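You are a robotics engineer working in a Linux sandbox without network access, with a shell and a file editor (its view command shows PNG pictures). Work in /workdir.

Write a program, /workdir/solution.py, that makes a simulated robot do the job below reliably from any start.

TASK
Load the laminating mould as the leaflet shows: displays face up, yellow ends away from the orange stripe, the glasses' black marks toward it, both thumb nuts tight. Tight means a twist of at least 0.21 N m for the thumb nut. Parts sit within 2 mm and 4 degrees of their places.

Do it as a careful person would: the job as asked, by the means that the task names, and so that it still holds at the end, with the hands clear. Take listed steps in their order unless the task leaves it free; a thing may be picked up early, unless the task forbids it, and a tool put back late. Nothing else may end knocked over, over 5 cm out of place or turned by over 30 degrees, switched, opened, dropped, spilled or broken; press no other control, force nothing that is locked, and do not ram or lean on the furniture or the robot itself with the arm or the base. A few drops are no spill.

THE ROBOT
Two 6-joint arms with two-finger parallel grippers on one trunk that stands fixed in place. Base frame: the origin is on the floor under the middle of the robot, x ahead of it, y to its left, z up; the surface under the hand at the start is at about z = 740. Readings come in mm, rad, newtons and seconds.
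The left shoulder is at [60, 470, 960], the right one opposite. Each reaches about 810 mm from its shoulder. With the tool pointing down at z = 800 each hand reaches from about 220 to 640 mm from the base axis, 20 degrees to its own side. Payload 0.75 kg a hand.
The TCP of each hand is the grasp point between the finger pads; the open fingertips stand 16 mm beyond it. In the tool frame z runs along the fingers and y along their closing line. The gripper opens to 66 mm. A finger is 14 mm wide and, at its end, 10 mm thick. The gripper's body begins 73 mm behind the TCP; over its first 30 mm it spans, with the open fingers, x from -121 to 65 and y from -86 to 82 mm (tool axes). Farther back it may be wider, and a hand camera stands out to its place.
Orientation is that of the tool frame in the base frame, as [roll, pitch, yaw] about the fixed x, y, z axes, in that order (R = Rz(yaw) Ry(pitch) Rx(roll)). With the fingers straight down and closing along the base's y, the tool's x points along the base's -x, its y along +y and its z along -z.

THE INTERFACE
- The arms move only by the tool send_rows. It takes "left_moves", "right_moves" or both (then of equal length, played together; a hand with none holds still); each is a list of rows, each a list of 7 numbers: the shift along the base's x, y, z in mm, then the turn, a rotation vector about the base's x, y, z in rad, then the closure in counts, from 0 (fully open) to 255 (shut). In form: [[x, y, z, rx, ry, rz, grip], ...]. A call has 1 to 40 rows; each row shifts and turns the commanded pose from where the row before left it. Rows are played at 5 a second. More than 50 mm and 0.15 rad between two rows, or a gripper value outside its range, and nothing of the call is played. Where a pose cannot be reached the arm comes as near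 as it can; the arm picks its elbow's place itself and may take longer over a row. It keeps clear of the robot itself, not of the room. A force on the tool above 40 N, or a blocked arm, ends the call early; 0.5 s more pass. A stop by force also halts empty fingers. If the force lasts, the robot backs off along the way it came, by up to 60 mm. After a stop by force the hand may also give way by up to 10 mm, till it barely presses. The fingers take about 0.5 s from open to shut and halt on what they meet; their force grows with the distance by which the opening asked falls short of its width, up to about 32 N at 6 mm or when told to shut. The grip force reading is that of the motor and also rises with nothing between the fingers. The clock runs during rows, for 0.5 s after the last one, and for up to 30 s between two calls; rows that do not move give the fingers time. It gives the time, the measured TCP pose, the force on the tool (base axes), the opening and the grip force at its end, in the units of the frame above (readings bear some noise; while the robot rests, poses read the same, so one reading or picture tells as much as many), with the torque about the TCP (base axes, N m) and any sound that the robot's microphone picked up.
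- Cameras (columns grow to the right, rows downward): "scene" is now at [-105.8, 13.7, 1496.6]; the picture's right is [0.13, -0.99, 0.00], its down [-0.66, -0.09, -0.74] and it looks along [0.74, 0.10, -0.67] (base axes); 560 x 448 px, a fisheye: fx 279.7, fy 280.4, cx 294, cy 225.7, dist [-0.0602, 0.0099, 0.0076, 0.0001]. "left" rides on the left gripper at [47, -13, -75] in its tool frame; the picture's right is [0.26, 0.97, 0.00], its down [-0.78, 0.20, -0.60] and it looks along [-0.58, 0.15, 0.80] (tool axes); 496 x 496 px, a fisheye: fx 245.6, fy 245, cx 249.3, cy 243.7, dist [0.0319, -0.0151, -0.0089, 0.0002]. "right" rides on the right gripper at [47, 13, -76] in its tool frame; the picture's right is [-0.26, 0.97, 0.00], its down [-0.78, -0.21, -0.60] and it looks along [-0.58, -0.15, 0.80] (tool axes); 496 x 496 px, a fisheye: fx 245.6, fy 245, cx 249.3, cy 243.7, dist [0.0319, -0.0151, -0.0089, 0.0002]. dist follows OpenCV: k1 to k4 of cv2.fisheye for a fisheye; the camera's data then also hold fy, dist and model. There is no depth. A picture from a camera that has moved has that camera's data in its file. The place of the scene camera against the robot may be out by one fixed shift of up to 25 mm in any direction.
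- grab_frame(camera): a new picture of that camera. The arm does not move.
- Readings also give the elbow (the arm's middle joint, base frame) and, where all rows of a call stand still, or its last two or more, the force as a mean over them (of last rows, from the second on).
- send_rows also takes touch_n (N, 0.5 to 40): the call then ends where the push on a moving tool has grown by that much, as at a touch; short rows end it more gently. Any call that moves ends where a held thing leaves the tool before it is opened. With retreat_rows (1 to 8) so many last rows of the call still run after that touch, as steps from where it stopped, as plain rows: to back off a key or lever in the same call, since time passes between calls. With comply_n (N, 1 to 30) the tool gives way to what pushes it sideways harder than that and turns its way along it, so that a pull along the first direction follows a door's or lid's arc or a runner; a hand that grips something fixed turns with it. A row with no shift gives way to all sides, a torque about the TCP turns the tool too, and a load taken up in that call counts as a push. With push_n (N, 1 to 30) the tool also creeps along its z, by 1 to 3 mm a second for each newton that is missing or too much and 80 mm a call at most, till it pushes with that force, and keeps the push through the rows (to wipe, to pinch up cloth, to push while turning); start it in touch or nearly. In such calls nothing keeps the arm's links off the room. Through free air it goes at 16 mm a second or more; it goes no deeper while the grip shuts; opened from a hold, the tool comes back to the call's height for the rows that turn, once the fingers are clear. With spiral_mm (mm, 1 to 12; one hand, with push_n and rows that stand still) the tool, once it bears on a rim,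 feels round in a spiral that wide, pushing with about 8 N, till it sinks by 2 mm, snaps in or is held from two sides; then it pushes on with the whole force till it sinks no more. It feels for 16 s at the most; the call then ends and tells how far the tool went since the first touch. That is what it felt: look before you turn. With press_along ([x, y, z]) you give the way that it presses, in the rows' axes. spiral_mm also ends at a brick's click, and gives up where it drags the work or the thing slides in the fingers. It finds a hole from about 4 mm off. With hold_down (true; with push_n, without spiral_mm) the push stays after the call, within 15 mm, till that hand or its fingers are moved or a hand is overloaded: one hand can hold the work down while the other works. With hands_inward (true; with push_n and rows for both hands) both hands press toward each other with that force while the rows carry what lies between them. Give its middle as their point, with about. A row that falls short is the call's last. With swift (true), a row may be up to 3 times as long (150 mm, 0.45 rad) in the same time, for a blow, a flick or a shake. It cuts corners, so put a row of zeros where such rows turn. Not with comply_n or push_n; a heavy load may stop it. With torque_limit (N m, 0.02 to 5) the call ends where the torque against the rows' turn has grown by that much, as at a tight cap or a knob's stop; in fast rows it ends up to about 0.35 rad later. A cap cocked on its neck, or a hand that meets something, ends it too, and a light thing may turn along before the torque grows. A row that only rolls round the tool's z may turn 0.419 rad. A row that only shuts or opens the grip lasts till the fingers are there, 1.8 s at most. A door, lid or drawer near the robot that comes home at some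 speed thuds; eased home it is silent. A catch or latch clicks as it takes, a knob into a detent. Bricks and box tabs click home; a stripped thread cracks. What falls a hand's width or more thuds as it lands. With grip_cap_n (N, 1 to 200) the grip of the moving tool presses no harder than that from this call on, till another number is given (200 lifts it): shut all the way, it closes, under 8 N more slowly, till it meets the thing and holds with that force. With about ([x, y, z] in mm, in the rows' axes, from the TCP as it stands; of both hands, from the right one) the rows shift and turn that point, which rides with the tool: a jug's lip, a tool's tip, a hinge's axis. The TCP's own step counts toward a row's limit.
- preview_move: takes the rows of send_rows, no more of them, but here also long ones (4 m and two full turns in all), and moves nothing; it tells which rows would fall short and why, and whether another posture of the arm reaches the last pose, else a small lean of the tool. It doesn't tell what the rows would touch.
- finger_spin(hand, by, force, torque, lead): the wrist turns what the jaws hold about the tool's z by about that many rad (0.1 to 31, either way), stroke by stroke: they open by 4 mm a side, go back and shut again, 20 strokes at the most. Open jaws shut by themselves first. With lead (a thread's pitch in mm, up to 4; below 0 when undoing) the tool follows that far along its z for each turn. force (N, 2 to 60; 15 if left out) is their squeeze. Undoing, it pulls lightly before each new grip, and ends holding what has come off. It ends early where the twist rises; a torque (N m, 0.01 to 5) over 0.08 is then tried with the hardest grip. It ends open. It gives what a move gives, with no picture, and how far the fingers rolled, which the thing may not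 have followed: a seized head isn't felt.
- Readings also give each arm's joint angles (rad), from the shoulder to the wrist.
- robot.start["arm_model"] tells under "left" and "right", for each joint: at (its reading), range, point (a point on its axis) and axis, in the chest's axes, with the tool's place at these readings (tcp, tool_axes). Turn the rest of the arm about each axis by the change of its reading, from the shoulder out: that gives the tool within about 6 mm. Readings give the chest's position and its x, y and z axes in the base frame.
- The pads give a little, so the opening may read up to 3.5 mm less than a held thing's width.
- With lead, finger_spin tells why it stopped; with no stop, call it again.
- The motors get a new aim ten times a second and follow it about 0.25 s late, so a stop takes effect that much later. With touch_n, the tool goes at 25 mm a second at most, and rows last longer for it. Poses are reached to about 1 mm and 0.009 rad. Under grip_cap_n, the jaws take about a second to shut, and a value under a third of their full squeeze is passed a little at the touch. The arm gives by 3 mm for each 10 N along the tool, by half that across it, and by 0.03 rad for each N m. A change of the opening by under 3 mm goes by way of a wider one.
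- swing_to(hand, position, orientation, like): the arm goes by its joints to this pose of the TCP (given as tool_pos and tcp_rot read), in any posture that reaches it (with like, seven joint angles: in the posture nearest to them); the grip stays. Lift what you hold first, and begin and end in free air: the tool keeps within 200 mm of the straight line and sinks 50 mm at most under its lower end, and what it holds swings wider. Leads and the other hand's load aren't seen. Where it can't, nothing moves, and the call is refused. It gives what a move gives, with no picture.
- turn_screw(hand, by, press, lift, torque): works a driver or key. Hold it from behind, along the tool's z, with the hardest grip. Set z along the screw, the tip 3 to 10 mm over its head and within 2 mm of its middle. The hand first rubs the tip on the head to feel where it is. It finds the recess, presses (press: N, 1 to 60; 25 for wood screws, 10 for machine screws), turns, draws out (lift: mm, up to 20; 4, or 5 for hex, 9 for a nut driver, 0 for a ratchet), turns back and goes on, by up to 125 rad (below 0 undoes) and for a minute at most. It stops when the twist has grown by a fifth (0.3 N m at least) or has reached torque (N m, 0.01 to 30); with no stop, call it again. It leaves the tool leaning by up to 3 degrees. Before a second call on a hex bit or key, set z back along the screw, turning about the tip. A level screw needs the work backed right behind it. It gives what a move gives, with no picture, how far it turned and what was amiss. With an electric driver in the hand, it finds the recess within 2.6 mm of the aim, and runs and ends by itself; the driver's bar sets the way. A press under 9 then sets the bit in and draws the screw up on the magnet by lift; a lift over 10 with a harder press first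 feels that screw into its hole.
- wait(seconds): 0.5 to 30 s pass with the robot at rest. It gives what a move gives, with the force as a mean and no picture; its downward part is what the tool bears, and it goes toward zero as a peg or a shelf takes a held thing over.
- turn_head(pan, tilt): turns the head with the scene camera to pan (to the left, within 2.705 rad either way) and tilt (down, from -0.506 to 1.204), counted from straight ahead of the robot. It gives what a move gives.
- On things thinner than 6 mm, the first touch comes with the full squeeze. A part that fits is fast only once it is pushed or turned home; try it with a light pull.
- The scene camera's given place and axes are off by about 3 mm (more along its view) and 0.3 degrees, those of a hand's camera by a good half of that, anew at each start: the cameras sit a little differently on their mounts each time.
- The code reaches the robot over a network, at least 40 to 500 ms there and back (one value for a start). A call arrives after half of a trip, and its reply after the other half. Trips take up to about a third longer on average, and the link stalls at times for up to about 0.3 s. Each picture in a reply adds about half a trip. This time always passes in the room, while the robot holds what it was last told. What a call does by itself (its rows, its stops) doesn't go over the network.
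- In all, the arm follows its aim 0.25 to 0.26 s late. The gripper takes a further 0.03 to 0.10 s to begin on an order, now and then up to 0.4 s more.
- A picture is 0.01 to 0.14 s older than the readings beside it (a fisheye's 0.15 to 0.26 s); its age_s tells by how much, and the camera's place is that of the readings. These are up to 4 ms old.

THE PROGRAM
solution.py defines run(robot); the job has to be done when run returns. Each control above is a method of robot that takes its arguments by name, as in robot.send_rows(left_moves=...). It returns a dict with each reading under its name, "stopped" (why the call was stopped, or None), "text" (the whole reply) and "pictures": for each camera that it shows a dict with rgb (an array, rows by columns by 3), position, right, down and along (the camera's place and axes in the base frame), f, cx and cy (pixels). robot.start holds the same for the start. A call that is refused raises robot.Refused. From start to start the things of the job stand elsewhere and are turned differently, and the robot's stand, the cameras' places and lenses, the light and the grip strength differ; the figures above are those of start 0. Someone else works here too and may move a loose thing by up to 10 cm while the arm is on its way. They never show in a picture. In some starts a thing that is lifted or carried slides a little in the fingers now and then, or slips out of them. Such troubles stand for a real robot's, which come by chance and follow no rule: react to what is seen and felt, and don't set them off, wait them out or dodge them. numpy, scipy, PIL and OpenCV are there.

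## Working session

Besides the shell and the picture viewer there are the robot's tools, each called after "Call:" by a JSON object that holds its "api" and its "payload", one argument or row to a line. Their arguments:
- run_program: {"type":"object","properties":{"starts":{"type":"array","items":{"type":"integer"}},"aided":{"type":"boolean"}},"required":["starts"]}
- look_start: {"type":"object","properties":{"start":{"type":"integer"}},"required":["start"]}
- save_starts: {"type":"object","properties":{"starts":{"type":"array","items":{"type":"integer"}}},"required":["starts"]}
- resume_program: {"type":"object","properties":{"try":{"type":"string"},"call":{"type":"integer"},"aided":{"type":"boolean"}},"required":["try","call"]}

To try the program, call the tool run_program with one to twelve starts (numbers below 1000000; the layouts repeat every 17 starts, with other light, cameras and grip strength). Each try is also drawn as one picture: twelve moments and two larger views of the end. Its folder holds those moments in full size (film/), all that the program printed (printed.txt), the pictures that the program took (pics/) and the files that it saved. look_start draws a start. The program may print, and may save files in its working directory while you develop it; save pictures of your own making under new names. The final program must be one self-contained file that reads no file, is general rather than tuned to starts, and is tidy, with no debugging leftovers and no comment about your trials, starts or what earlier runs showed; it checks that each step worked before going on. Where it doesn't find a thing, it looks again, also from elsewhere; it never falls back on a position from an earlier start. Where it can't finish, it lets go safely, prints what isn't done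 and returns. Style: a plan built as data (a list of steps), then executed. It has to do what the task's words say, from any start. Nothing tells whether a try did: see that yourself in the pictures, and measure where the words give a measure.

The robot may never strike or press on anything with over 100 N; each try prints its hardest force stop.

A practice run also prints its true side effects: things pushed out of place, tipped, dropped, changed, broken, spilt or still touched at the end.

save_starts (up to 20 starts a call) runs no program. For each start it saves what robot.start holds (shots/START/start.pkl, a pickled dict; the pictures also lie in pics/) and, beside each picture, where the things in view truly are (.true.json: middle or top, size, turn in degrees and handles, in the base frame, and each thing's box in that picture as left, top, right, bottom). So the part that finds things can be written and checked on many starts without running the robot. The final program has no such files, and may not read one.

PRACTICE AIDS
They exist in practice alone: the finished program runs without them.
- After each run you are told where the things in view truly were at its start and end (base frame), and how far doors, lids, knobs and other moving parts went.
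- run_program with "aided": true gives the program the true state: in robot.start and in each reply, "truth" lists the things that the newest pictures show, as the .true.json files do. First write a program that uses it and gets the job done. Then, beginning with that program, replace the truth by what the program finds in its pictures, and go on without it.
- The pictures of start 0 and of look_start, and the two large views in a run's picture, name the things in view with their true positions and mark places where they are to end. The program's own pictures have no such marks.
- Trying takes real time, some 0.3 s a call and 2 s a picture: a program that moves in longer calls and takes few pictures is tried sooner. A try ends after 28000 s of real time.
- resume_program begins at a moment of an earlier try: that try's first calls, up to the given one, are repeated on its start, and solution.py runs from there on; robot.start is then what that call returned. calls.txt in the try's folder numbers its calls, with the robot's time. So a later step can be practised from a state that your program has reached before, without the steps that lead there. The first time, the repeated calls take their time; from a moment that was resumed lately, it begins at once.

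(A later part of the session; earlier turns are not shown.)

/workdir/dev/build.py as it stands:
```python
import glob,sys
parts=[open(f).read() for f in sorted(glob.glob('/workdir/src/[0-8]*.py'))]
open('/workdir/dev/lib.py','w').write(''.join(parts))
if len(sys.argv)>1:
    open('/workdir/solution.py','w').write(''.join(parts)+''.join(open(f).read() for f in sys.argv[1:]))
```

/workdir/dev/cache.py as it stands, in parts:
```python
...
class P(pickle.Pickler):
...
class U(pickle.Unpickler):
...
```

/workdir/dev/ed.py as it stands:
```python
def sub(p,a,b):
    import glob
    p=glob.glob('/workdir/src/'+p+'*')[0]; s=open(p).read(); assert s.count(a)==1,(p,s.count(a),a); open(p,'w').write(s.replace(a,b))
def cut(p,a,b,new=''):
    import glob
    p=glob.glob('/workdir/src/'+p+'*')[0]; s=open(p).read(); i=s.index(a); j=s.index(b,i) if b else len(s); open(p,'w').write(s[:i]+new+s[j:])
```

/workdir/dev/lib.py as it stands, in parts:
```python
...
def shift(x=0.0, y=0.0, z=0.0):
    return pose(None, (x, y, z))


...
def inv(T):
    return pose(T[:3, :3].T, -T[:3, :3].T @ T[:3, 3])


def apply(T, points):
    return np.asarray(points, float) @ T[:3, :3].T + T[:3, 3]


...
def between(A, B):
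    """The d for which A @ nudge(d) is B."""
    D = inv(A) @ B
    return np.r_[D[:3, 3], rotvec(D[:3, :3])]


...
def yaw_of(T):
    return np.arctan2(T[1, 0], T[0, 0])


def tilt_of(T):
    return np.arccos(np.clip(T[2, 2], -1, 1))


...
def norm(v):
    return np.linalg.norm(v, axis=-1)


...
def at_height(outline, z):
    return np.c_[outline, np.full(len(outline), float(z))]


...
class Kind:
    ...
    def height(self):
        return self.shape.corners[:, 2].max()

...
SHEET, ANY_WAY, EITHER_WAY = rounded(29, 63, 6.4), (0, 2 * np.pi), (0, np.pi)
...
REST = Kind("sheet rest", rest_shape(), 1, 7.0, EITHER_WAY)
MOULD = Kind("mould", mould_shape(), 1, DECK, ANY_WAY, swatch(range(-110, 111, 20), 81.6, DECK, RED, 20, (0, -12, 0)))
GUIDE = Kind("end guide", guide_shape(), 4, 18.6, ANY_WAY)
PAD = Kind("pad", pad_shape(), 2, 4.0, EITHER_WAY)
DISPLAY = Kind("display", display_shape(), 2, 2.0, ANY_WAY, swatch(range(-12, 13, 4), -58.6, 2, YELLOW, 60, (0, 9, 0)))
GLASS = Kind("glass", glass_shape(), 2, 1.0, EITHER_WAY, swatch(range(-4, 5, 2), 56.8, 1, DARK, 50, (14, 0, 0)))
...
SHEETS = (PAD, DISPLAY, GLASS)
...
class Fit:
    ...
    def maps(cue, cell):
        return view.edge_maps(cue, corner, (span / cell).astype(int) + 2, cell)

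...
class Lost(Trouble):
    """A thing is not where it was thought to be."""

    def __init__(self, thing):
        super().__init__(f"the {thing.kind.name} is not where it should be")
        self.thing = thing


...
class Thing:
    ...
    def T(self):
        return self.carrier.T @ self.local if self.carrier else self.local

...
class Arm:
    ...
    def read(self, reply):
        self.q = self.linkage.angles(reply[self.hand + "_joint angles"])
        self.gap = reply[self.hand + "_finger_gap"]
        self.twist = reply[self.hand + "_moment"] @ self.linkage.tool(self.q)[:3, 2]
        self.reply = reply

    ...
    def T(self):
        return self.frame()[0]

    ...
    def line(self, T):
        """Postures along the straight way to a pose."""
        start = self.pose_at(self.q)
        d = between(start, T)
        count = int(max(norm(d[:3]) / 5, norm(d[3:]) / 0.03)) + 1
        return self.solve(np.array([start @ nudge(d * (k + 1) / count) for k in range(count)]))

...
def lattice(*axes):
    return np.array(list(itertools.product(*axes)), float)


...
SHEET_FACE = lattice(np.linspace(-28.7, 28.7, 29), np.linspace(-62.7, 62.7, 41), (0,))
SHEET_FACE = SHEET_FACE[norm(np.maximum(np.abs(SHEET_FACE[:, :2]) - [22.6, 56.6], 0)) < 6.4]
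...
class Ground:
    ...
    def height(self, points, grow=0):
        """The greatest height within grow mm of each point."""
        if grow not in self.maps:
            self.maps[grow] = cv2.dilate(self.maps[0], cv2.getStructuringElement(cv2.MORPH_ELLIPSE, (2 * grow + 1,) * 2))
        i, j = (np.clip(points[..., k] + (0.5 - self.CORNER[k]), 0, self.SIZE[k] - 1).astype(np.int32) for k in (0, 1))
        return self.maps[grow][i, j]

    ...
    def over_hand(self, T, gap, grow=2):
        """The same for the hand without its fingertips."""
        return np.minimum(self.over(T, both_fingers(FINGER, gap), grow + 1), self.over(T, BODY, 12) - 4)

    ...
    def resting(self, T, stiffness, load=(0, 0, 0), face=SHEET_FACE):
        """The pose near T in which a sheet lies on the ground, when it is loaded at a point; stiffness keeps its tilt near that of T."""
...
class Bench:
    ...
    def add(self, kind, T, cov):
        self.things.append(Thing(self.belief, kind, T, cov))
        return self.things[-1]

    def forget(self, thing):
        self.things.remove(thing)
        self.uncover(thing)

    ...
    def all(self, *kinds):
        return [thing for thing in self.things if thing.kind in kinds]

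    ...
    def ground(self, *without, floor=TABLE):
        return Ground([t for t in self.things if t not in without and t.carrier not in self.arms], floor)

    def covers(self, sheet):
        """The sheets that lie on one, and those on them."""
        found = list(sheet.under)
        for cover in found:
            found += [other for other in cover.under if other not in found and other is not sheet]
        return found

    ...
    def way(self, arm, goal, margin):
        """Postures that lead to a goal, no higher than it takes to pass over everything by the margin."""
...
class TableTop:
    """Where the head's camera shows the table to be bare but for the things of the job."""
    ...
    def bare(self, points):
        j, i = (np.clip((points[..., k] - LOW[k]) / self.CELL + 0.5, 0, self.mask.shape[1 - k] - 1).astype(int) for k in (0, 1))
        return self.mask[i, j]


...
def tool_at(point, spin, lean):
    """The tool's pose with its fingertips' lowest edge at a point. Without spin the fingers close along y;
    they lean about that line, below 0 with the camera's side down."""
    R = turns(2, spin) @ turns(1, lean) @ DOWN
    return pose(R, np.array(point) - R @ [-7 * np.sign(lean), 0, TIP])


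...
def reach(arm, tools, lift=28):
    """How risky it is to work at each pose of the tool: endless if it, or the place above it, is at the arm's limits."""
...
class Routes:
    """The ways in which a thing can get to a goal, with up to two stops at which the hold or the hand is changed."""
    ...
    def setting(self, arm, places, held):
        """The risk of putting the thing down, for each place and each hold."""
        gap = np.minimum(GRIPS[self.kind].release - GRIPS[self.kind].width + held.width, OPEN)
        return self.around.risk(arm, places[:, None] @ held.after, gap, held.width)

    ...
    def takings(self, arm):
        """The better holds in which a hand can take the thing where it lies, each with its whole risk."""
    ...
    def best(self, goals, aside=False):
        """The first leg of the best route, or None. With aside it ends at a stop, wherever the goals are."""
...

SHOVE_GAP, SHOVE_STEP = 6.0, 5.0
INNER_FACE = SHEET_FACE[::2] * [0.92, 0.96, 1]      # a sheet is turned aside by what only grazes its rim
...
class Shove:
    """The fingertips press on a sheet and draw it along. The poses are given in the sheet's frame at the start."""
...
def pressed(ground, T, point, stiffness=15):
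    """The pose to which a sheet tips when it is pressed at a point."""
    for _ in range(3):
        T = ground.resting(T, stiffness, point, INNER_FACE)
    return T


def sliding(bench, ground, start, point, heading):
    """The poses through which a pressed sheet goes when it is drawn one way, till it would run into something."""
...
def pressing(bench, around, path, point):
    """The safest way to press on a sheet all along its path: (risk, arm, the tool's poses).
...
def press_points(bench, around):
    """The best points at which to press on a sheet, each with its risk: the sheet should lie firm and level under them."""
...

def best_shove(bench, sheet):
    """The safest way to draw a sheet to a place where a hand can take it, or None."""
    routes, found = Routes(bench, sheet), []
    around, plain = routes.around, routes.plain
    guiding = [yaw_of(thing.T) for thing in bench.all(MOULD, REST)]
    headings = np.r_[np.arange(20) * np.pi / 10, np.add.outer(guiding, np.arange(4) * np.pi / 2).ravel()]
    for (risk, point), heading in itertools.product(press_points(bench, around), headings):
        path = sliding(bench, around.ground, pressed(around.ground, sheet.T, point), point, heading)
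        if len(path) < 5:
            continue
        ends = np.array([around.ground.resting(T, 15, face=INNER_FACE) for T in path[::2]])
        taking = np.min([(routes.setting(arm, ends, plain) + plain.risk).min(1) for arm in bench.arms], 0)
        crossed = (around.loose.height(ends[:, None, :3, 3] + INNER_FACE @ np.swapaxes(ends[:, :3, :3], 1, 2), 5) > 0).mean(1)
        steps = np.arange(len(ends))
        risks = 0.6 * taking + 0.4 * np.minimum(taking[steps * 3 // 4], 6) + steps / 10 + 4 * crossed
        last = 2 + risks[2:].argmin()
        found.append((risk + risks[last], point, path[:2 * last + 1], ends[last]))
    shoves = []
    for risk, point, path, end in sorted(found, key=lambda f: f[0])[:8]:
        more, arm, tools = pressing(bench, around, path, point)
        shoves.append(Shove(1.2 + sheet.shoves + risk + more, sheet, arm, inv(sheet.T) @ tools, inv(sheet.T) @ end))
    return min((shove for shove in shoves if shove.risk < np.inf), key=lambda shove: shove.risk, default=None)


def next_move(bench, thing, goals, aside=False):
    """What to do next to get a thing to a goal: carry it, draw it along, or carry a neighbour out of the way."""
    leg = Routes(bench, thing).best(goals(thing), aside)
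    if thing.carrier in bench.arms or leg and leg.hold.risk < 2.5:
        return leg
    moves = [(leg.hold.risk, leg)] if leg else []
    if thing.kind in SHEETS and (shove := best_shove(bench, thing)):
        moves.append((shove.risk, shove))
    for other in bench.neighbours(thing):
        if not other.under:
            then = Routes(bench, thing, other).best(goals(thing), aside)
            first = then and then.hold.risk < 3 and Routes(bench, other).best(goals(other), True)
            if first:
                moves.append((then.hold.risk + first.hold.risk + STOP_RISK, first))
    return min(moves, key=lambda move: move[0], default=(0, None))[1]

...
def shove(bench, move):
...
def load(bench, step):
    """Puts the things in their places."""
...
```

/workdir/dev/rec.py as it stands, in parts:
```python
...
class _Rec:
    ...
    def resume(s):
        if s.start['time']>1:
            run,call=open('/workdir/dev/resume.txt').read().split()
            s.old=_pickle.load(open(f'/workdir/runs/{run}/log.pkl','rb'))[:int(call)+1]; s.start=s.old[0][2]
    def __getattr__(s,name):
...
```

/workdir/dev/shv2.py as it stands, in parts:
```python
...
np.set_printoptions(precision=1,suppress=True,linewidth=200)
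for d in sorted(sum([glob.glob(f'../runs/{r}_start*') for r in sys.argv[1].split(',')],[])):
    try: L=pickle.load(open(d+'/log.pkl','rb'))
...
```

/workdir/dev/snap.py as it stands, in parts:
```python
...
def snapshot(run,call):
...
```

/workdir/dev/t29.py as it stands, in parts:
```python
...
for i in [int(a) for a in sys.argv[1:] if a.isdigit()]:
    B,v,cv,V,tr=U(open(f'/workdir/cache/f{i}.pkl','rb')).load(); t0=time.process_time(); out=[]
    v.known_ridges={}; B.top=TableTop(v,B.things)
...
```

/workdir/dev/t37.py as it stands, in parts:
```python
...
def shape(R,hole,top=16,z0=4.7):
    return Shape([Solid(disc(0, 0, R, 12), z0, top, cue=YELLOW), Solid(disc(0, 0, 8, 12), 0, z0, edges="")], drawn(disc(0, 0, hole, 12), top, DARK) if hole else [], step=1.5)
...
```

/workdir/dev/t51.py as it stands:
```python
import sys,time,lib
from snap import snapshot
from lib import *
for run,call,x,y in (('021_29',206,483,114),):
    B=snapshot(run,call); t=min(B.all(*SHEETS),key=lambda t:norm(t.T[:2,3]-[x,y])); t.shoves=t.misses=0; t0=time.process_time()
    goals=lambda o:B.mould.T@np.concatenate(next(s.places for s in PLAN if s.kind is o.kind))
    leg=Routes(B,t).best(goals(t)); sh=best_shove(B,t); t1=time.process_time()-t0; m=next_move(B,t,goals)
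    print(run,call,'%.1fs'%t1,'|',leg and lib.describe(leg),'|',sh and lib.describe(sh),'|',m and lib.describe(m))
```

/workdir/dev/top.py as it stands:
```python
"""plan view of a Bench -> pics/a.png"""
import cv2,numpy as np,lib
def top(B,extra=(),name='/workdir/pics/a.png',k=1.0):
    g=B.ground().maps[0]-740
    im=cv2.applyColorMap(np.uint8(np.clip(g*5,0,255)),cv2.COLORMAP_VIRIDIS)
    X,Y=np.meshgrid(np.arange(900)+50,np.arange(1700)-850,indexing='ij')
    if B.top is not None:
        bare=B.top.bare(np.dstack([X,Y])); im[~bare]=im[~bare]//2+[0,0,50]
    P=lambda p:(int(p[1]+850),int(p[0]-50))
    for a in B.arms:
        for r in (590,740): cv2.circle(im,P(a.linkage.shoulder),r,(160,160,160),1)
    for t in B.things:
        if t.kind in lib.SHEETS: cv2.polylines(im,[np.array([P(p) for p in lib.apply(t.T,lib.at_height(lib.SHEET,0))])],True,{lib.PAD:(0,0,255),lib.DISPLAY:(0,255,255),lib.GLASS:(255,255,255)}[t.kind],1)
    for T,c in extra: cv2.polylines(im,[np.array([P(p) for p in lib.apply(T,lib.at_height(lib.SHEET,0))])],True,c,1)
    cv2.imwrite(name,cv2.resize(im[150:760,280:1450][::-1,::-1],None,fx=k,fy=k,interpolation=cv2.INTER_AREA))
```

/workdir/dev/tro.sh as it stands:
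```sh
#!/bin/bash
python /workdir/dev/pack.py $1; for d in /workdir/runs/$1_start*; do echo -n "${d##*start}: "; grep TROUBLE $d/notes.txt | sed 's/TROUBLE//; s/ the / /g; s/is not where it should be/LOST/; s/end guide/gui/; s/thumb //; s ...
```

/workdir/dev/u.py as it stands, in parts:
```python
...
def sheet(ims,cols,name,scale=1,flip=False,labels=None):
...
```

```bash
cd /workdir/dev && export OMP_NUM_THREADS=1 OPENBLAS_NUM_THREADS=1 && echo "import resource; print('rss',resource.getrusage(0).ru_maxrss//1024)" >> t29.py; (python t29.py 0 1 2 3 4 5 6 7 > o 2>&1 &) ; cat > t52.py <<'E'
import sys,time,lib
from snap import snapshot
from lib import *
from top import top
B=snapshot('021_29',206); t=min(B.all(*SHEETS),key=lambda t:norm(t.T[:2,3]-[483,114])); t.shoves=0
print(t.kind.name,t.T[:3,3],yaw_of(t.T),tilt_of(t.T),t.under)
r=Routes(B,t); P=press_points(B,r.around); print(P)
for risk,p in P:
    for h in [yaw_of(B.mould.T)+k*np.pi/2 for k in range(4)]+[yaw_of(B.all(REST)[0].T)+k*np.pi/2 for k in range(4)]:
        path=sliding(B,r.around.ground,pressed(r.around.ground,t.T,p),p,h); print(int(np.degrees(h)),len(path),end='; ')
    print()
top(B,k=0.8)
E
python t52.py
```

```text
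display [483.75576211 111.77243482 736.49287901] -0.010367222607860039 0.022370696614041494 []
[(np.float64(0.0014077976792738628), array([0., 0., 0.])), (np.float64(0.24140779767927387), array([ 0., 24.,  0.])), (np.float64(0.24140779767927387), array([  0., -24.,   0.]))]
-90 45; 0 2; 89 45; 179 1; 91 45; 181 1; 271 45; 361 2; 
-90 45; 0 2; 89 45; 179 1; 91 45; 181 1; 271 45; 361 2; 
-90 45; 0 2; 89 45; 179 1; 91 45; 181 1; 271 45; 361 2; 
```

View /workdir/pics/a.png

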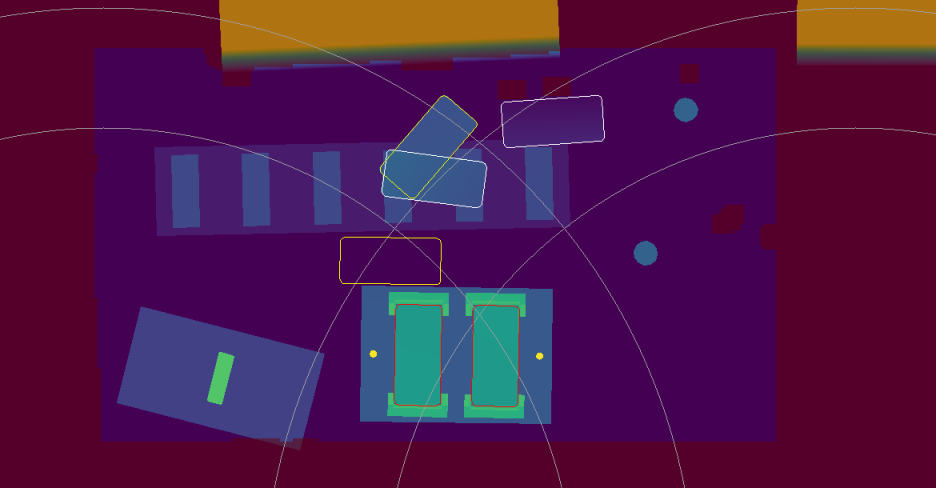

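```bash
cd /workdir/dev && export OMP_NUM_THREADS=1 OPENBLAS_NUM_THREADS=1 && sleep 100; python - <<'E'
from ed import *
cut('74','def best_shove','def next_move','''def prospect(routes, places):
    """For each place, the risk of taking a sheet from there. Where that needs another shove, an open place near a shoulder is best."""
    around, plain, arms = routes.around, routes.plain, routes.bench.arms
    points = places[:, None, :3, 3] + INNER_FACE @ np.swapaxes(places[:, :3, :3], 1, 2)
    hemmed = (around.ground.height(points, 20) > points[..., 2] + 1).mean(1)
    far = np.min([norm(places[:, :2, 3] - arm.linkage.shoulder[:2]) for arm in arms], 0)
    taking = np.min([(routes.setting(arm, places, plain) + plain.risk).min(1) for arm in arms], 0)
    return np.minimum(taking, 5 + 10 * hemmed + np.maximum(far - 520, 0) / 30) + 4 * (around.loose.height(points, 5) > 0).mean(1)


def best_shove(bench, sheet):
    """The safest way to draw a sheet to a place where a hand can take it, or None. It may get only part of the way."""
    routes, found = Routes(bench, sheet), []
    around, guiding = routes.around, [yaw_of(thing.T) for thing in bench.all(MOULD, REST)]
    headings = np.r_[np.arange(20) * np.pi / 10, np.add.outer(guiding, np.arange(4) * np.pi / 2).ravel()]
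    for (risk, point), heading in itertools.product(press_points(bench, around), headings):
        path = sliding(bench, around.ground, pressed(around.ground, sheet.T, point), point, heading)
        if len(path) >= 5:
            ends = np.array([around.ground.resting(T, 15, face=INNER_FACE) for T in path[::2]])
            risks, steps = prospect(routes, ends), np.arange(len(ends))
            risks = 0.7 * risks + 0.3 * risks[steps * 3 // 4] + steps / 10
            last = 2 + risks[2:].argmin()
            found.append((risk + risks[last], point, path[:2 * last + 1], ends[last]))
    shoves = []
    for risk, point, path, end in sorted(found, key=lambda f: f[0])[:8]:
        more, arm, tools = pressing(bench, around, path, point)
        shoves.append(Shove(1.2 + sheet.shoves + risk + more, sheet, arm, inv(sheet.T) @ tools, inv(sheet.T) @ end))
    return min((shove for shove in shoves if shove.risk < np.inf), key=lambda shove: shove.risk, default=None)


''')
E
cat o; python build.py; python t51.py; grep -n "prospect" lib.py | head
```

```text
0 19s  pad(609,210)L0.2/2.5l-0.30>(372,-48,27) pad(372,-48)R0.0/0.0 | dis(577,-26)R2.8/3.8l-0.60s6 | gla(647,-120)R2.1/5.3l-0.74s6>(474,-270,0) gla(474,-270)R0.5/0.6 | gla(596,-136)RSHOVE2.5[-66,-21]l-0.30p6,23 gla(529,-158)R0.0/0.2
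1 16s  gui(611,-82)R3.0/5.3l-0.87s34>(350,-29,0) gui(350,-29)L0.1/0.2 | gla(636,352)L0.2/2.2l0.30>(560,324,11) dis(664,381)L4.5/4.9l0.30s12
2 14s  pad(640,305)LSHOVE3.9[-70,-97]l0.30p10,4 pad(570,207)L0.1/0.3 | dis(608,7)RSHOVE4.8[-104,-33]l-0.60p15,-41 dis(503,-26)R0.1/0.2l-0.15
3 25s  gui(500,-124)R0.0/2.2>(311,-13,0) gui(311,-13)L0.0/0.2 | gui(664,-91)R1.4/3.5l-0.74s17 | dis(556,84)LSHOVE3.4[-33,-104]l-0.45p-8,3 dis(522,-19)R0.6/3.2l-0.60>(357,157,28) dis(357,157)L0.0/0.0 | gla(618,194)LSHOVE3.3[-109,0]l0.30p-5,4 dis(623,241)L0.9/1.6l0.45s6 | gla(563,106)LSHOVE2.2[-35,48]l-0.30p-6,0 gla(527,155)L0.0/0.1
4 20s  gla(618,274)L1.6/4.3l-0.15>(558,413,11) pad(642,295)L0.7/1.5l0.45 | gla(590,-15)RSHOVE3.8[-41,-56]l-0.60p-8,-1 dis(598,63)LSHOVE4.0[-49,152]l-0.45p-6,24 dis(548,215)L0.3/0.5
5 16s  pad(596,244)L0.6/3.0l0.45>(370,-105,27) pad(370,-105)R0.0/0.0 | gla(621,-157)R3.1/6.0l-0.45s12r0.06>(561,-236,11) dis(558,-98)RSHOVE2.7[-35,48]l-0.45p-5,-27 dis(523,-50)R0.3/0.6l-0.30 | gla(623,-117)RSHOVE3.9[-85,-27]l-0.45p9,-20 gla(537,-145)R0.0/0.1 | pla(421,166)L0.7/5.1l0.30>(375,-75,35) pla(375,-75)R0.0/0.0
021_29 206 2.0s | None | dis(483,111,-3.5)L SHOVE9.5[-2,109] l0.30 p3,-5 | dis(483,111,-3.5)L SHOVE9.5[-2,109] l0.30 p3,-5
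1344:    def prospects(self, arm, q, points):
1355:        shown, steep, distance = self.prospects(arm, q, points)
1372:            shown, steep, distance = self.prospects(arm, q, cells)
1918:def prospect(routes, places):
1937:            risks, steps = prospect(routes, ends), np.arange(len(ends))
```

```bash
cd /workdir/dev && export OMP_NUM_THREADS=1 OPENBLAS_NUM_THREADS=1 && sed -i 's/def prospect(/def taking_risk(/; s/= prospect(routes/= taking_risk(routes/' ../src/74_shoves.py && python build.py && sleep 45; tail -3 o; (python t29.py 8 9 10 11 > o 2>&1 &) ; python t29.py 12 13 15 16 > o2 2>&1; sleep 5; cat o o2
```

```text
6 16s  pad(591,69)LSHOVE3.0[19,6]l-0.60p-13,-5 pad(610,75)L0.7/1.8l-0.60 | dis(574,-8)L2.0/3.1l-0.60 | dis(664,137)LSHOVE5.4[0,149]l-0.60p-3,4 dis(663,287)L2.0/2.8l0.45 | NONE glass[651. -73.]
7 19s  gla(547,281)LSHOVE2.2[-39,0]l-0.30p-3,5 pad(592,296)L0.4/0.8l0.15r0.06 | dis(563,8)LSHOVE3.5[-43,133]l-0.60p4,-3 dis(520,141)L0.3/0.7l0.15r0.06 | NONE display[667. 108.]
rss 381
8 23s  pad(586,222)L1.7/4.1l0.30s6r-0.06>(362,-89,27) pad(362,-89)R0.0/0.0 | dis(608,-122)RSHOVE2.5[-12,-38]l-0.30p-12,40 dis(595,-160)R0.1/0.3l-0.15 | dis(665,126)LSHOVE10.7[-18,57]l-0.60p4,20 dis(647,183)L6.5/8.9l-0.60s6>(362,-89,29) dis(362,-89)R0.0/0.0 | gla(540,59)L1.8/4.0l-0.45>(362,-89,30) gla(362,-89)R0.0/0.0 | pla(351,223)L0.2/3.6l0.15>(360,-59,35) pla(360,-59)R0.0/0.0
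9 30s  dis(492,-44)RSHOVE3.2[49,-152]l-0.30p5,-3 dis(542,-196)R0.3/0.5 | gla(511,33)L3.0/5.1l0.30>(527,191,10) dis(563,-1)LSHOVE2.5[-17,24]l-0.45p1,-17 dis(545,22)L0.4/1.1l-0.45 | gla(514,-57)R2.5/3.1l-0.45s6
10 18s  dis(594,164)L4.0/4.7l0.45 | dis(593,9)R3.7/5.8l-0.87s6 | gla(637,263)L3.3/3.7l0.30s6
11 19s  gla(645,222)L2.7/4.8l0.45>(598,375,11) pad(617,280)L0.2/0.7l0.30 | gla(609,34)LSHOVE4.9[-80,0]l-0.60p-19,20 gla(529,34)L0.2/2.4l-0.30>(523,142,11) dis(579,-46)R1.8/2.9l-0.60s6r-0.06
rss 364
12 20s  gla(584,57)LSHOVE2.8[-59,0]l-0.45p5,20 dis(624,64)L0.9/2.1l-0.60 | gla(656,-91)RSHOVE13.8[0,-69]l-0.60p-4,43 gla(655,-161)RSHOVE4.5[-109,-2]l-0.45p8,-2 gla(545,-163)R0.2/0.3
13 26s  gui(516,-214)R0.1/3.2l0.30 | gla(502,15)RSHOVE4.5[-21,-66]l-0.45p2,-5 gla(480,-51)R0.7/3.4l0.15>(401,-141,0) dis(547,1)L1.3/2.0l-0.45s6
15 27s  dis(607,-24)RSHOVE4.1[-88,-121]l-0.60p-8,24 dis(519,-145)R0.6/2.8l0.15>(372,38,28) dis(372,38)L0.0/0.0 | dis(658,166)LSHOVE16.3[6,19]l-0.45p5,-3 dis(664,185)LSHOVE16.9[0,-19]l-0.45p-8,20 dis(664,165)LSHOVE17.8[1,19]l0.45p5,22 dis(666,185)LSHOVE18.7[0,-19]l-0.45p5,44 dis(666,165)LSHOVE19.8[1,19]l-0.45p-8,42 dis(667,185)LSHOVE20.9[0,-19]l-0.45p-8,-3 dis(668,165)LSHOVE21.7[0,20]l-0.45p-8,20 dis(668,185)LSHOVE24.2[0,-19]l-0.45p5,22 dis(668,165)LSHOVE23.9[0,20]l-0.45p-8,42 | gla(639,316)LSHOVE3.4[-32,-23]l0.30p-10,40 gla(607,292)L0.0/0.2
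16 16s  dis(637,192)L1.7/3.8l-0.74s6>(552,327,11) dis(552,327)L0.0/0.2 | dis(632,-25)RSHOVE4.2[-88,-121]l-0.60p9,20 dis(544,-146)R0.1/0.3
rss 312
```

```bash
cd /workdir/dev && export OMP_NUM_THREADS=1 OPENBLAS_NUM_THREADS=1 && cat > t53.py <<'E'
from cache import *
import cv2
ims=[]
for i,x,y in ((6,651,-73),(7,667,108),(8,665,126),(12,656,-91),(15,658,166),(10,593,9)):
    B,v,cv,V,tr=U(open(f'/workdir/cache/f{i}.pkl','rb')).load(); v.known_ridges={}; B.top=TableTop(v,B.things)
    t=min(B.all(*SHEETS),key=lambda t:norm(t.T[:2,3]-[x,y])); t.shoves=0
    order=[PAD,DISPLAY,GLASS]
    for o in B.all(GUIDE,*SHEETS):
        if o is not t and (o.kind is GUIDE or order.index(o.kind)<=order.index(t.kind) or o in B.covers(t)): B.forget(o)
    r=Routes(B,t); P=press_points(B,r.around)
    print(i,t.kind.name,t.T[:3,3].round(),'yaw %d tilt %.2f'%(np.degrees(yaw_of(t.T)),tilt_of(t.T)),'dist',[int(norm(a.linkage.shoulder[:2]-t.T[:2,3])) for a in B.arms],[(round(a,1),tuple(p[:2].astype(int).tolist())) for a,p in P])
    g=B.ground().maps[0]-740; im=cv2.applyColorMap(np.uint8(np.clip(g*14,0,255)),cv2.COLORMAP_VIRIDIS)
    X,Y=np.meshgrid(np.arange(900)+50,np.arange(1700)-850,indexing='ij'); bare=B.top.bare(np.dstack([X,Y])); im[~bare]=im[~bare]//2+[0,0,50]
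    Q=lambda p:(int(p[1]+850),int(p[0]-50))
    for a in B.arms:
        for rr in (590,700): cv2.circle(im,Q(a.linkage.shoulder),rr,(200,200,200),1)
    cv2.polylines(im,[np.array([Q(p) for p in apply(t.T,at_height(SHEET,0))])],True,(255,255,255),1)
    for k,(risk,p) in enumerate(P):
        for h in np.arange(20)*np.pi/10:
            path=sliding(B,r.around.ground,pressed(r.around.ground,t.T,p),p,h); cv2.line(im,Q(apply(path[0],p)),Q(apply(path[-1],p)),((0,0,255),(0,255,255),(255,0,255))[k],1)
    c=Q(t.T[:3,3]); ims.append(im[c[1]-220:c[1]+110,c[0]-190:c[0]+190][::-1,::-1])
cv2.imwrite('/workdir/pics/a.png',np.vstack([np.hstack(ims[:3]),np.hstack(ims[3:])]))
E
python t53.py
```

```text
6 glass [651. -73. 742.] yaw 9 tilt 0.06 dist [803, 712] [(np.float64(0.6), (-14, -24)), (np.float64(0.8), (-14, -46)), (np.float64(0.7), (0, -46))]
7 display [667. 108. 740.] yaw 178 tilt 0.00 dist [706, 837] [(np.float64(0.4), (14, -24)), (np.float64(0.2), (0, -24)), (np.float64(0.5), (0, -46))]
8 display [666. 126. 740.] yaw 12 tilt 0.00 dist [696, 849] [(np.float64(0.2), (0, 24)), (np.float64(0.0), (0, 0)), (np.float64(0.4), (-14, 24))]
12 glass [657. -91. 742.] yaw -175 tilt 0.07 dist [819, 706] [(np.float64(1.0), (0, 46)), (np.float64(1.1), (14, 46)), (np.float64(0.9), (14, 24))]
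15 display [658. 166. 746.] yaw 1 tilt 0.20 dist [671, 873] [(np.float64(0.7), (0, 0)), (np.float64(1.0), (-14, 0)), (np.float64(1.1), (-14, -24))]
10 display [594.   9. 748.] yaw -33 tilt 0.15 dist [705, 717] [(np.float64(1.6), (-14, -46)), (np.float64(1.4), (0, -46)), (np.float64(1.5), (-14, 24))]
```

View /workdir/pics/a.png

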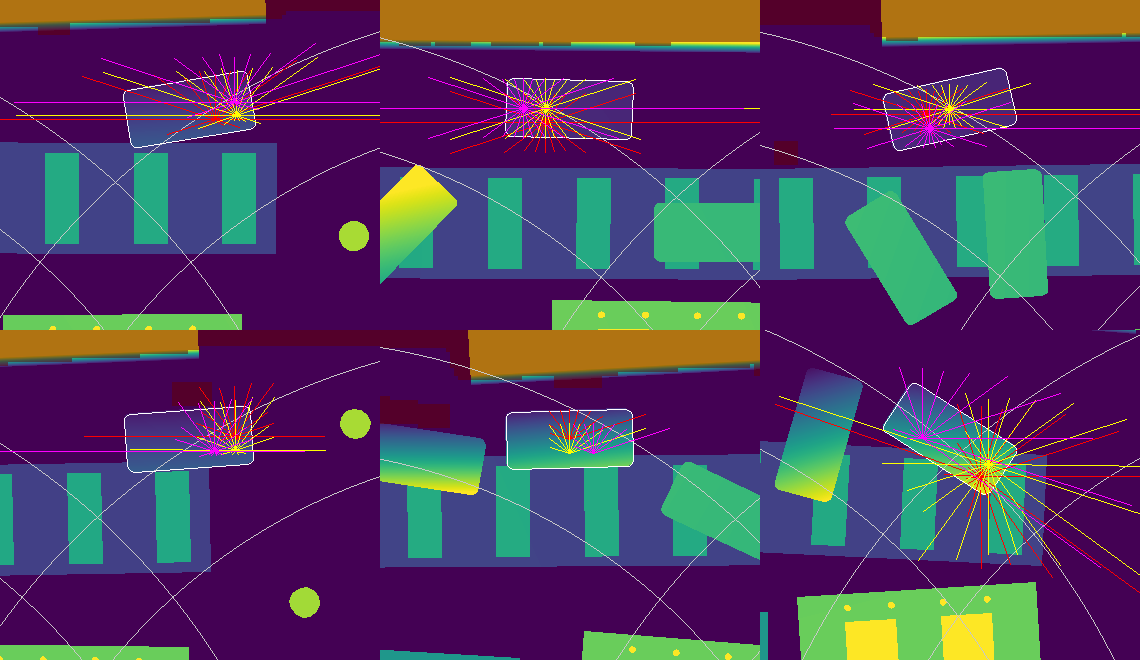

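```bash
cd /workdir/dev && export OMP_NUM_THREADS=1 OPENBLAS_NUM_THREADS=1 && cat > t54.py <<'E'
from cache import *
for i,x,y in ((6,651,-73),(7,667,108),(8,665,126),(12,656,-91),(15,658,166)):
    B,v,cv,V,tr=U(open(f'/workdir/cache/f{i}.pkl','rb')).load(); v.known_ridges={}; B.top=TableTop(v,B.things)
    t=min(B.all(*SHEETS),key=lambda t:norm(t.T[:2,3]-[x,y])); t.shoves=0
    order=[PAD,DISPLAY,GLASS]
    for o in B.all(GUIDE,*SHEETS):
        if o is not t and (o.kind is GUIDE or order.index(o.kind)<=order.index(t.kind) or o in B.covers(t)): B.forget(o)
    r=Routes(B,t); P=press_points(B,r.around); risk,p=P[0]; g=r.around.ground
    h=np.pi/2*np.sign(y); path=sliding(B,g,pressed(g,t.T,p),p,h)
    print(i,p,len(path),'press',[round(float(pressing(B,r.around,path[:k],p)[0]),1) for k in (1,5,10,20,30,45)])
    ends=np.array([g.resting(T,15,face=INNER_FACE) for T in path[::4]]); print('   taking',taking_risk(r,ends).round(1))
    out=[]
    for T in ends:
        t.local=T; out.append(min([float(x.risk.min()) for x in (Routes(B,t).takings(a) for a in B.arms) if len(x.risk)],default=99))
    print('   full',np.round(out,1))
E
python t54.py
```

```text
6 [-14. -24.   0.] 45 press [0.5, 0.5, 0.5, 0.5, 0.6, 0.6]
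   taking [13.1 12.6 12.  11.6 11.3 10.6  9.7  9.8  9.   8.7  8.4  8.2]
   full [99 99 99 99 99 99 99 99 99 99 99 99]
7 [ 14. -24.   0.] 45 press [0.5, 0.5, 0.5, 0.5, 0.5, 0.5]
   taking [11.2 10.9 10.6 10.3 10.   9.7  9.4  9.2  9.   8.8  8.6  8.4]
   full [99 99 99 99 99 99 99 99 99 99 99 99]
8 [ 0. 24.  0.] 20 press [0.5, 0.5, 0.5, 0.5, 0.5, 0.5]
   taking [10.9 10.6 10.2 10.   9.7]
   full [10.8  7.7  4.9  4.5  3.5]
12 [ 0. 46.  0.] 19 press [0.5, 0.5, 0.5, 0.5, 0.5, 0.5]
   taking [13.4 12.8 12.  10.6 11.1]
   full [99 99 99 99 99]
15 [0. 0. 0.] 1 press [0.6, 0.6, 0.6, 0.6, 0.6, 0.6]
   taking [12.6]
   full [99]
```

```bash
cd /workdir/dev && export OMP_NUM_THREADS=1 OPENBLAS_NUM_THREADS=1 && python - <<'E'
from ed import *
cut('74','SHOVE_GAP, SHOVE_STEP','def next_move','''SHOVE_GAP = 6.0


@dataclass
class Shove:
    """The fingertips press on a sheet and draw it along. The poses are given in the sheet's frame at the start."""
    risk: float
    thing: Thing
    arm: Arm
    tools: np.ndarray
    to: np.ndarray


class Shoves:
    """The ways in which a sheet can be drawn along."""

    def __init__(self, bench, sheet):
        self.bench, self.sheet, self.routes = bench, sheet, Routes(bench, sheet)
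        self.around, self.ground = self.routes.around, self.routes.around.ground

        # Whether a rim just bears on something or just misses it is told by how the sheet is seen to lie.
        def misfit(size):
            return norm(between(sheet.T, self.ground.resting(sheet.T, 15, face=SHEET_FACE * size)) * [0, 0, 1, 30, 30, 0]) + 8 * abs(size[0] - 1)

        size = min(np.array([[1, 1, 0], [0.9, 0.95, 0], [1.1, 1.05, 0]]), key=misfit)
        self.face, self.rim = SHEET_FACE[::2] * size, GLASS.shape.points[~GLASS.shape.marked] * size

    def pressed(self, point):
        """The pose to which the sheet tips when it is pressed at a point."""
        T = self.sheet.T
        for _ in range(3):
            T = self.ground.resting(T, 15, point, self.face)
        return T

    def sliding(self, point, heading):
        """The poses through which it then goes when it is drawn one way, till it would run into something."""
        path = [self.pressed(point)]
        while len(path) < 45:
            T = shift(5 * np.cos(heading), 5 * np.sin(heading)) @ path[-1]
            rim = apply(T, self.rim)
            before = path[-1][2, 3] - (rim[:, :2] - path[-1][:2, 3]) @ path[-1][:2, 2] / path[-1][2, 2]
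            if (self.ground.height(rim) > np.maximum(rim[:, 2], before) + 1.0).any() or len(path) > 8 and self.bench.top.bare(rim).mean() < 0.8:
                break
            path.append(self.ground.resting(T, 25, point, self.face))
        return np.array(path)

    def pressing(self, path, point):
        """The safest way to press on it all along a path: (risk, arm, the tool's poses). The pads grip only while the hand leans little against it."""
        turned = np.array([tool_at((0, 0, 0), spin, lean) for spin, lean in lattice(np.arange(24) * np.pi / 12, (0.3, -0.3, 0.45, -0.45, -0.6))])
        tools = np.array([shift(*apply(T, point + [0, 0, self.sheet.kind.height])) for T in path]) @ turned[:, None]
        lean = np.arccos(-(tools[..., :3, 2] * path[:, :3, 2]).sum(-1)).max(1)
        risks = np.array([reach(arm, tools).max(1) for arm in self.bench.arms]) + lean ** 2 + 40 * np.maximum(lean - 0.61, 0)
        risks[:, self.ground.over_hand(tools, SHOVE_GAP).min(1) < 7] = np.inf
        arm, best = np.unravel_index(risks.argmin(), risks.shape)
        return risks.min(), self.bench.arms[arm], tools[best]

    def points(self):
        """The best points at which to press, each with its risk: the sheet should lie firm and level under them."""
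        found = []
        for point in lattice((0, -14, 14), (0, -24, 24, -46, 46), (0,)):
            tilt = max(tilt_of(self.pressed(point + aside)) for aside in lattice((-5, 5), (-8, 8), (0,)))
            risk = 6 * tilt + norm(point / [40, 100, 1]) + self.bench.random.uniform(0, 0.5 * self.sheet.shoves)
            found.append((risk + self.pressing(self.pressed(point)[None], point)[0], risk, point))
        return [(risk, point) for whole, risk, point in sorted(found, key=lambda f: f[0])[:3] if whole < np.inf]

    def taking(self, places):
        """For each place, the risk of taking the sheet from there. Where that needs another shove, an open place near a shoulder is best."""
        plain, arms = self.routes.plain, self.bench.arms
        points = places[:, None, :3, 3] + self.face @ np.swapaxes(places[:, :3, :3], 1, 2)
        hemmed = (self.ground.height(points, 20) > points[..., 2] + 1).mean(1)
        far = np.min([norm(places[:, :2, 3] - arm.linkage.shoulder[:2]) for arm in arms], 0)
        risk = np.min([(self.routes.setting(arm, places, plain) + plain.risk).min(1) for arm in arms], 0)
        return np.minimum(risk, 4 + 10 * hemmed + np.maximum(far - 520, 0) / 20) + 4 * (self.around.loose.height(points, 5) > 0).mean(1)

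    def best(self):
        """The safest shove, or None. The sheet may follow only a part of the way."""
        guiding = [yaw_of(thing.T) for thing in self.bench.all(MOULD, REST)]
        headings = np.r_[np.arange(20) * np.pi / 10, np.add.outer(guiding, np.arange(4) * np.pi / 2).ravel()]
        found, shoves = [], []
        for (risk, point), heading in itertools.product(self.points(), headings):
            path = self.sliding(point, heading)
            if len(path) >= 5:
                ends = np.array([self.ground.resting(T, 15, face=self.face) for T in path[::2]])
                risks, steps = self.taking(ends), np.arange(len(ends))
                risks = 0.7 * risks + 0.3 * risks[steps * 3 // 4] + steps / 12
                last = 2 + risks[2:].argmin()
                found.append((risk + risks[last], point, path[:2 * last + 1], ends[last]))
        for risk, point, path, end in sorted(found, key=lambda f: f[0])[:8]:
            more, arm, tools = self.pressing(path, point)
            shoves.append(Shove(1.2 + self.sheet.shoves + risk + more, self.sheet, arm, inv(self.sheet.T) @ tools, inv(self.sheet.T) @ end))
        return min((shove for shove in shoves if shove.risk < np.inf), key=lambda shove: shove.risk, default=None)


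''')
sub('74','(shove := best_shove(bench, thing))','(shove := Shoves(bench, thing).best())')
E
python build.py; sed -i "s/best_shove(B,t)/Shoves(B,t).best()/; s/('021_29',206,483,114),/('021_29',206,483,114),('021_33',203,630,-28),('021_32',228,658,162),('021_26',200,492,-45)/" t51.py; python t51.py;  (python t29.py 6 7 8 > o 2>&1 &) ; python t29.py 12 15 16 > o2 2>&1; sleep 15; cat o o2
```

```text
021_29 206 1.9s | None | dis(483,111,-3.5)L SHOVE9.0[0,119] l0.30 p3,-5 | dis(483,111,-3.5)L SHOVE9.0[0,119] l0.30 p3,-5
021_33 203 2.6s | None | dis(631,-27,11.0)R SHOVE3.7[-97,-70] l-0.60 p8,21 | dis(631,-27,11.0)R SHOVE3.7[-97,-70] l-0.60 p8,21
021_32 228 1.8s | None | dis(657,161,5.7)L SHOVE4.4[-76,24] l-0.45 p-11,-5 | dis(657,161,5.7)L SHOVE4.4[-76,24] l-0.45 p-11,-5
021_26 200 2.3s | dis(493,-45,12.9)R 4.5/4.7 r0.06 p0,32,-1 =(323,-20,28) | dis(493,-45,12.9)R SHOVE2.7[-3,-119] l-0.30 p5,-3 | dis(493,-45,12.9)R SHOVE2.7[-3,-119] l-0.30 p5,-3
6 24s  pad(591,69)LSHOVE3.4[20,0]l0.45p-1,18 pad(611,69)L0.7/1.8l-0.60 | dis(574,-8)L2.0/3.1l-0.60 | dis(664,137)LSHOVE5.1[0,159]l-0.60p-3,4 dis(663,297)L1.9/2.7l0.45 | gla(651,-73)RSHOVE13.4[0,-219]l-0.60p-8,-21 gla(651,-293)RSHOVE3.7[-38,-12]l-0.30p6,0 gla(612,-305)R0.6/0.8
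7 24s  gla(547,281)LSHOVE2.2[-39,0]l-0.30p-3,5 pad(592,296)L0.4/0.8l0.15r0.06 | dis(563,8)LSHOVE3.2[-37,114]l-0.60p4,-3 dis(526,122)L0.4/0.7l0.15r0.06 | dis(666,107)LSHOVE13.3[0,219]l-0.60p8,-21 dis(666,327)LSHOVE6.0[-24,76]l-0.30p-6,1 dis(641,403)L0.5/0.8
8 20s  pad(586,222)L1.7/4.1l0.30s6r-0.06>(362,-89,27) pad(362,-89)R0.0/0.0 | dis(608,-122)RSHOVE2.9[-9,-28]l-0.45p-1,-5 dis(599,-150)R0.2/0.6l-0.30 | dis(665,126)LSHOVE5.3[-9,159]l-0.60p4,20 dis(656,286)L1.9/4.2l0.45>(362,-89,29) dis(362,-89)R0.0/0.0 | gla(540,59)L1.8/4.0l-0.45>(362,-89,30) gla(362,-89)R0.0/0.0 | pla(351,223)L0.2/3.6l0.15>(360,-59,35) pla(360,-59)R0.0/0.0
rss 365
12 21s  gla(584,57)LSHOVE2.8[-76,24]l-0.45p5,42 dis(624,64)L0.9/2.1l-0.60 | gla(656,-91)RSHOVE15.3[1,-79]l-0.60p-4,43 gla(658,-171)RSHOVE4.3[-109,0]l-0.45p8,-2 gla(548,-171)R0.2/0.4
15 22s  dis(607,-24)RSHOVE3.8[-88,-121]l-0.60p-8,24 dis(519,-145)R0.6/2.8l0.15>(372,38,28) dis(372,38)L0.0/0.0 | dis(658,166)LSHOVE4.4[-76,24]l0.45p-11,-5 dis(582,191)L0.1/0.5l0.15 | gla(639,316)LSHOVE3.1[-24,17]l-0.30p-8,0 gla(615,333)L0.0/0.3
16 17s  dis(637,192)L1.7/3.8l-0.74s6>(552,327,11) dis(552,327)L0.0/0.2 | dis(632,-25)RSHOVE4.0[-94,-129]l-0.60p9,20 dis(538,-154)R0.1/0.2
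rss 299
```

```bash
cd /workdir/dev && export OMP_NUM_THREADS=1 OPENBLAS_NUM_THREADS=1 && cat > slips.py <<'E'
"""slips.py runs: things that left the hand or were moved, with their true pose afterwards"""
import pickle,glob,sys,re,numpy as np
for d in sorted(sum([glob.glob(f'../runs/{r}_start*') for r in sys.argv[1].split(',')],[])):
    try: L=pickle.load(open(d+'/log.pkl','rb'))
    except Exception: continue
    mv=''; out=[]
    N=open(d+'/notes.txt').read().split('\n')
    for k,l in enumerate(N):
        if ' MOVE ' in l: mv=l.split('MOVE ')[1]
        if 'TROUBLE' in l and 'not where' in l:
            c=int(l[1:l.index(']')]); name=l.split(' is not')[0].split()[-1]
            nxt=next((x.split('MOVE ')[1] for x in N[k:] if ' MOVE ' in x and x.split('MOVE ')[1][:3]==name[:3]),'')
            tr=[t for e in L[c:c+25] for t in (e[2].get('truth') or []) if t['name'].split()[-1]==name]
            p=np.array(re.findall(r'-?\d+',nxt)[:2],float) if nxt else None
            t=min(tr[::-1],key=lambda t:np.hypot(*(t['centre'][:2]-p))) if tr and nxt else None
            out.append('[%d]%s%s'%(c,mv.split()[0],'->(%d,%d,%d)t%d'%(*t['centre'][:2],t['centre'][2]-740,t['tilt']) if t else '->?'))
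    print(d[-11:].replace('_start','_'),' '.join(out)[:330])
E
python slips.py 018,019,020,021
```

```text
018_14 [96]pla(350,202,27.7)LH->? [98]pla(369,-80,48.5)LH->? [100]pla(368,-76,55.5)LH->? [102]pla(368,-75,55.9)LH->? [104]pla(367,-75,56.5)LH->? [106]pla(367,-75,55.6)LH->? [108]pla(367,-74,56.0)LH->? [110]pla(367,-76,58.0)LH->? [112]pla(366,-75,53.7)LH->?
/018_9 [326]nut(272,-130,17.8)LH->(338,151,8)t180
/019_0 
019_14 [115]nut(365,-289,24.7)RH->(328,-213,8)t180
/019_2 
/019_4 
020_17 [70]gui(288,-280,0.2)R->(344,-228,39)t0 [644]nut(350,52,50.7)LH->?
020_19 
020_20 [157]gui(664,-92,-0.1)R->?
020_21 [110]gui(439,-164,-0.0)R->(327,-246,11)t0
020_22 [184]pad(595,243,26.7)LH->?
020_23 [110]gui(311,-336,-0.0)R->(307,-399,41)t0 [189]pad(621,365,23.2)LH->(537,198,14)t1 [345]dis(545,293,23.7)LH->(561,283,12)t0 [423]gla(360,-55,44.2)RH->? [582]None->?
020_24 [343]pla(342,269,-0.0)L->(355,367,19)t0
020_25 [361]pla(354,222,33.0)LH->? [367]pla(506,58,74.1)LH->? [432]pla(361,-86,53.5)RH->? [440]pla(252,-590,259.0)RH->? [448]pla(249,-592,258.0)RH->? [456]pla(249,-589,257.1)RH->? [464]pla(250,-589,257.7)RH->? [472]pla(248,-589,258.2)RH->?
021_18 [324]gla(554,180,27.5)LH->(476,118,25)t22 [360]pla(384,404,-0.1)L*->(377,408,19)t0
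021_26 [222]dis(321,-21,41.9)RH->(329,11,34)t5 [236]dis(322,13,32.9)L*->(332,12,34)t5
021_27 [323]gla(639,269,-0.3)L*->(641,263,13)t4
021_28 [161]pad(649,416,5.6)L->(704,440,2)t0 [174]pad(706,440,17.4)LH->(699,419,2)t0 [246]dis(513,148,31.4)LH->(514,149,11)t17 [276]gla(610,34,10.9)L*->(610,37,11)t11 [299]gla(610,34,10.8)L->(629,-2,11)t9 [313]gla(632,-1,23.6)RH->(625,-3,12)t10 [334]gla(624,-4,23.4)RH->(618,-6,13)t11
021_29 [198]dis(519,220,28.6)LH->?
021_32 
021_33 [227]dis(632,-27,11.0)R*->(627,-35,12)t0 [246]dis(631,-26,10.4)R*->(627,-35,12)t1 [275]dis(631,-28,10.8)R*->(626,-35,12)t0 [336]dis(631,-27,10.9)R*->(626,-35,12)t0
021_34 
021_39 
021_42 
```

```bash
cd /workdir/dev && export OMP_NUM_THREADS=1 OPENBLAS_NUM_THREADS=1 && python build.py rec.py && free -m && cat /sys/fs/cgroup/memory.max 2>/dev/null; (for i in $(seq 1 300); do echo "$(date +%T) $(free -m | awk 'NR==2{print $3,$7}') $(ps -eo rss,cmd --sort=-rss | head -4 | tail -3 | cut -c1-40 | tr '\n' ' ')"; sleep 10; done > /tmp/mem.txt 2>&1 &)
```

```text
               total        used        free      shared  buff/cache   available
Mem:            3987         366         911          13        2937        3621
Swap:              0           0           0
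```

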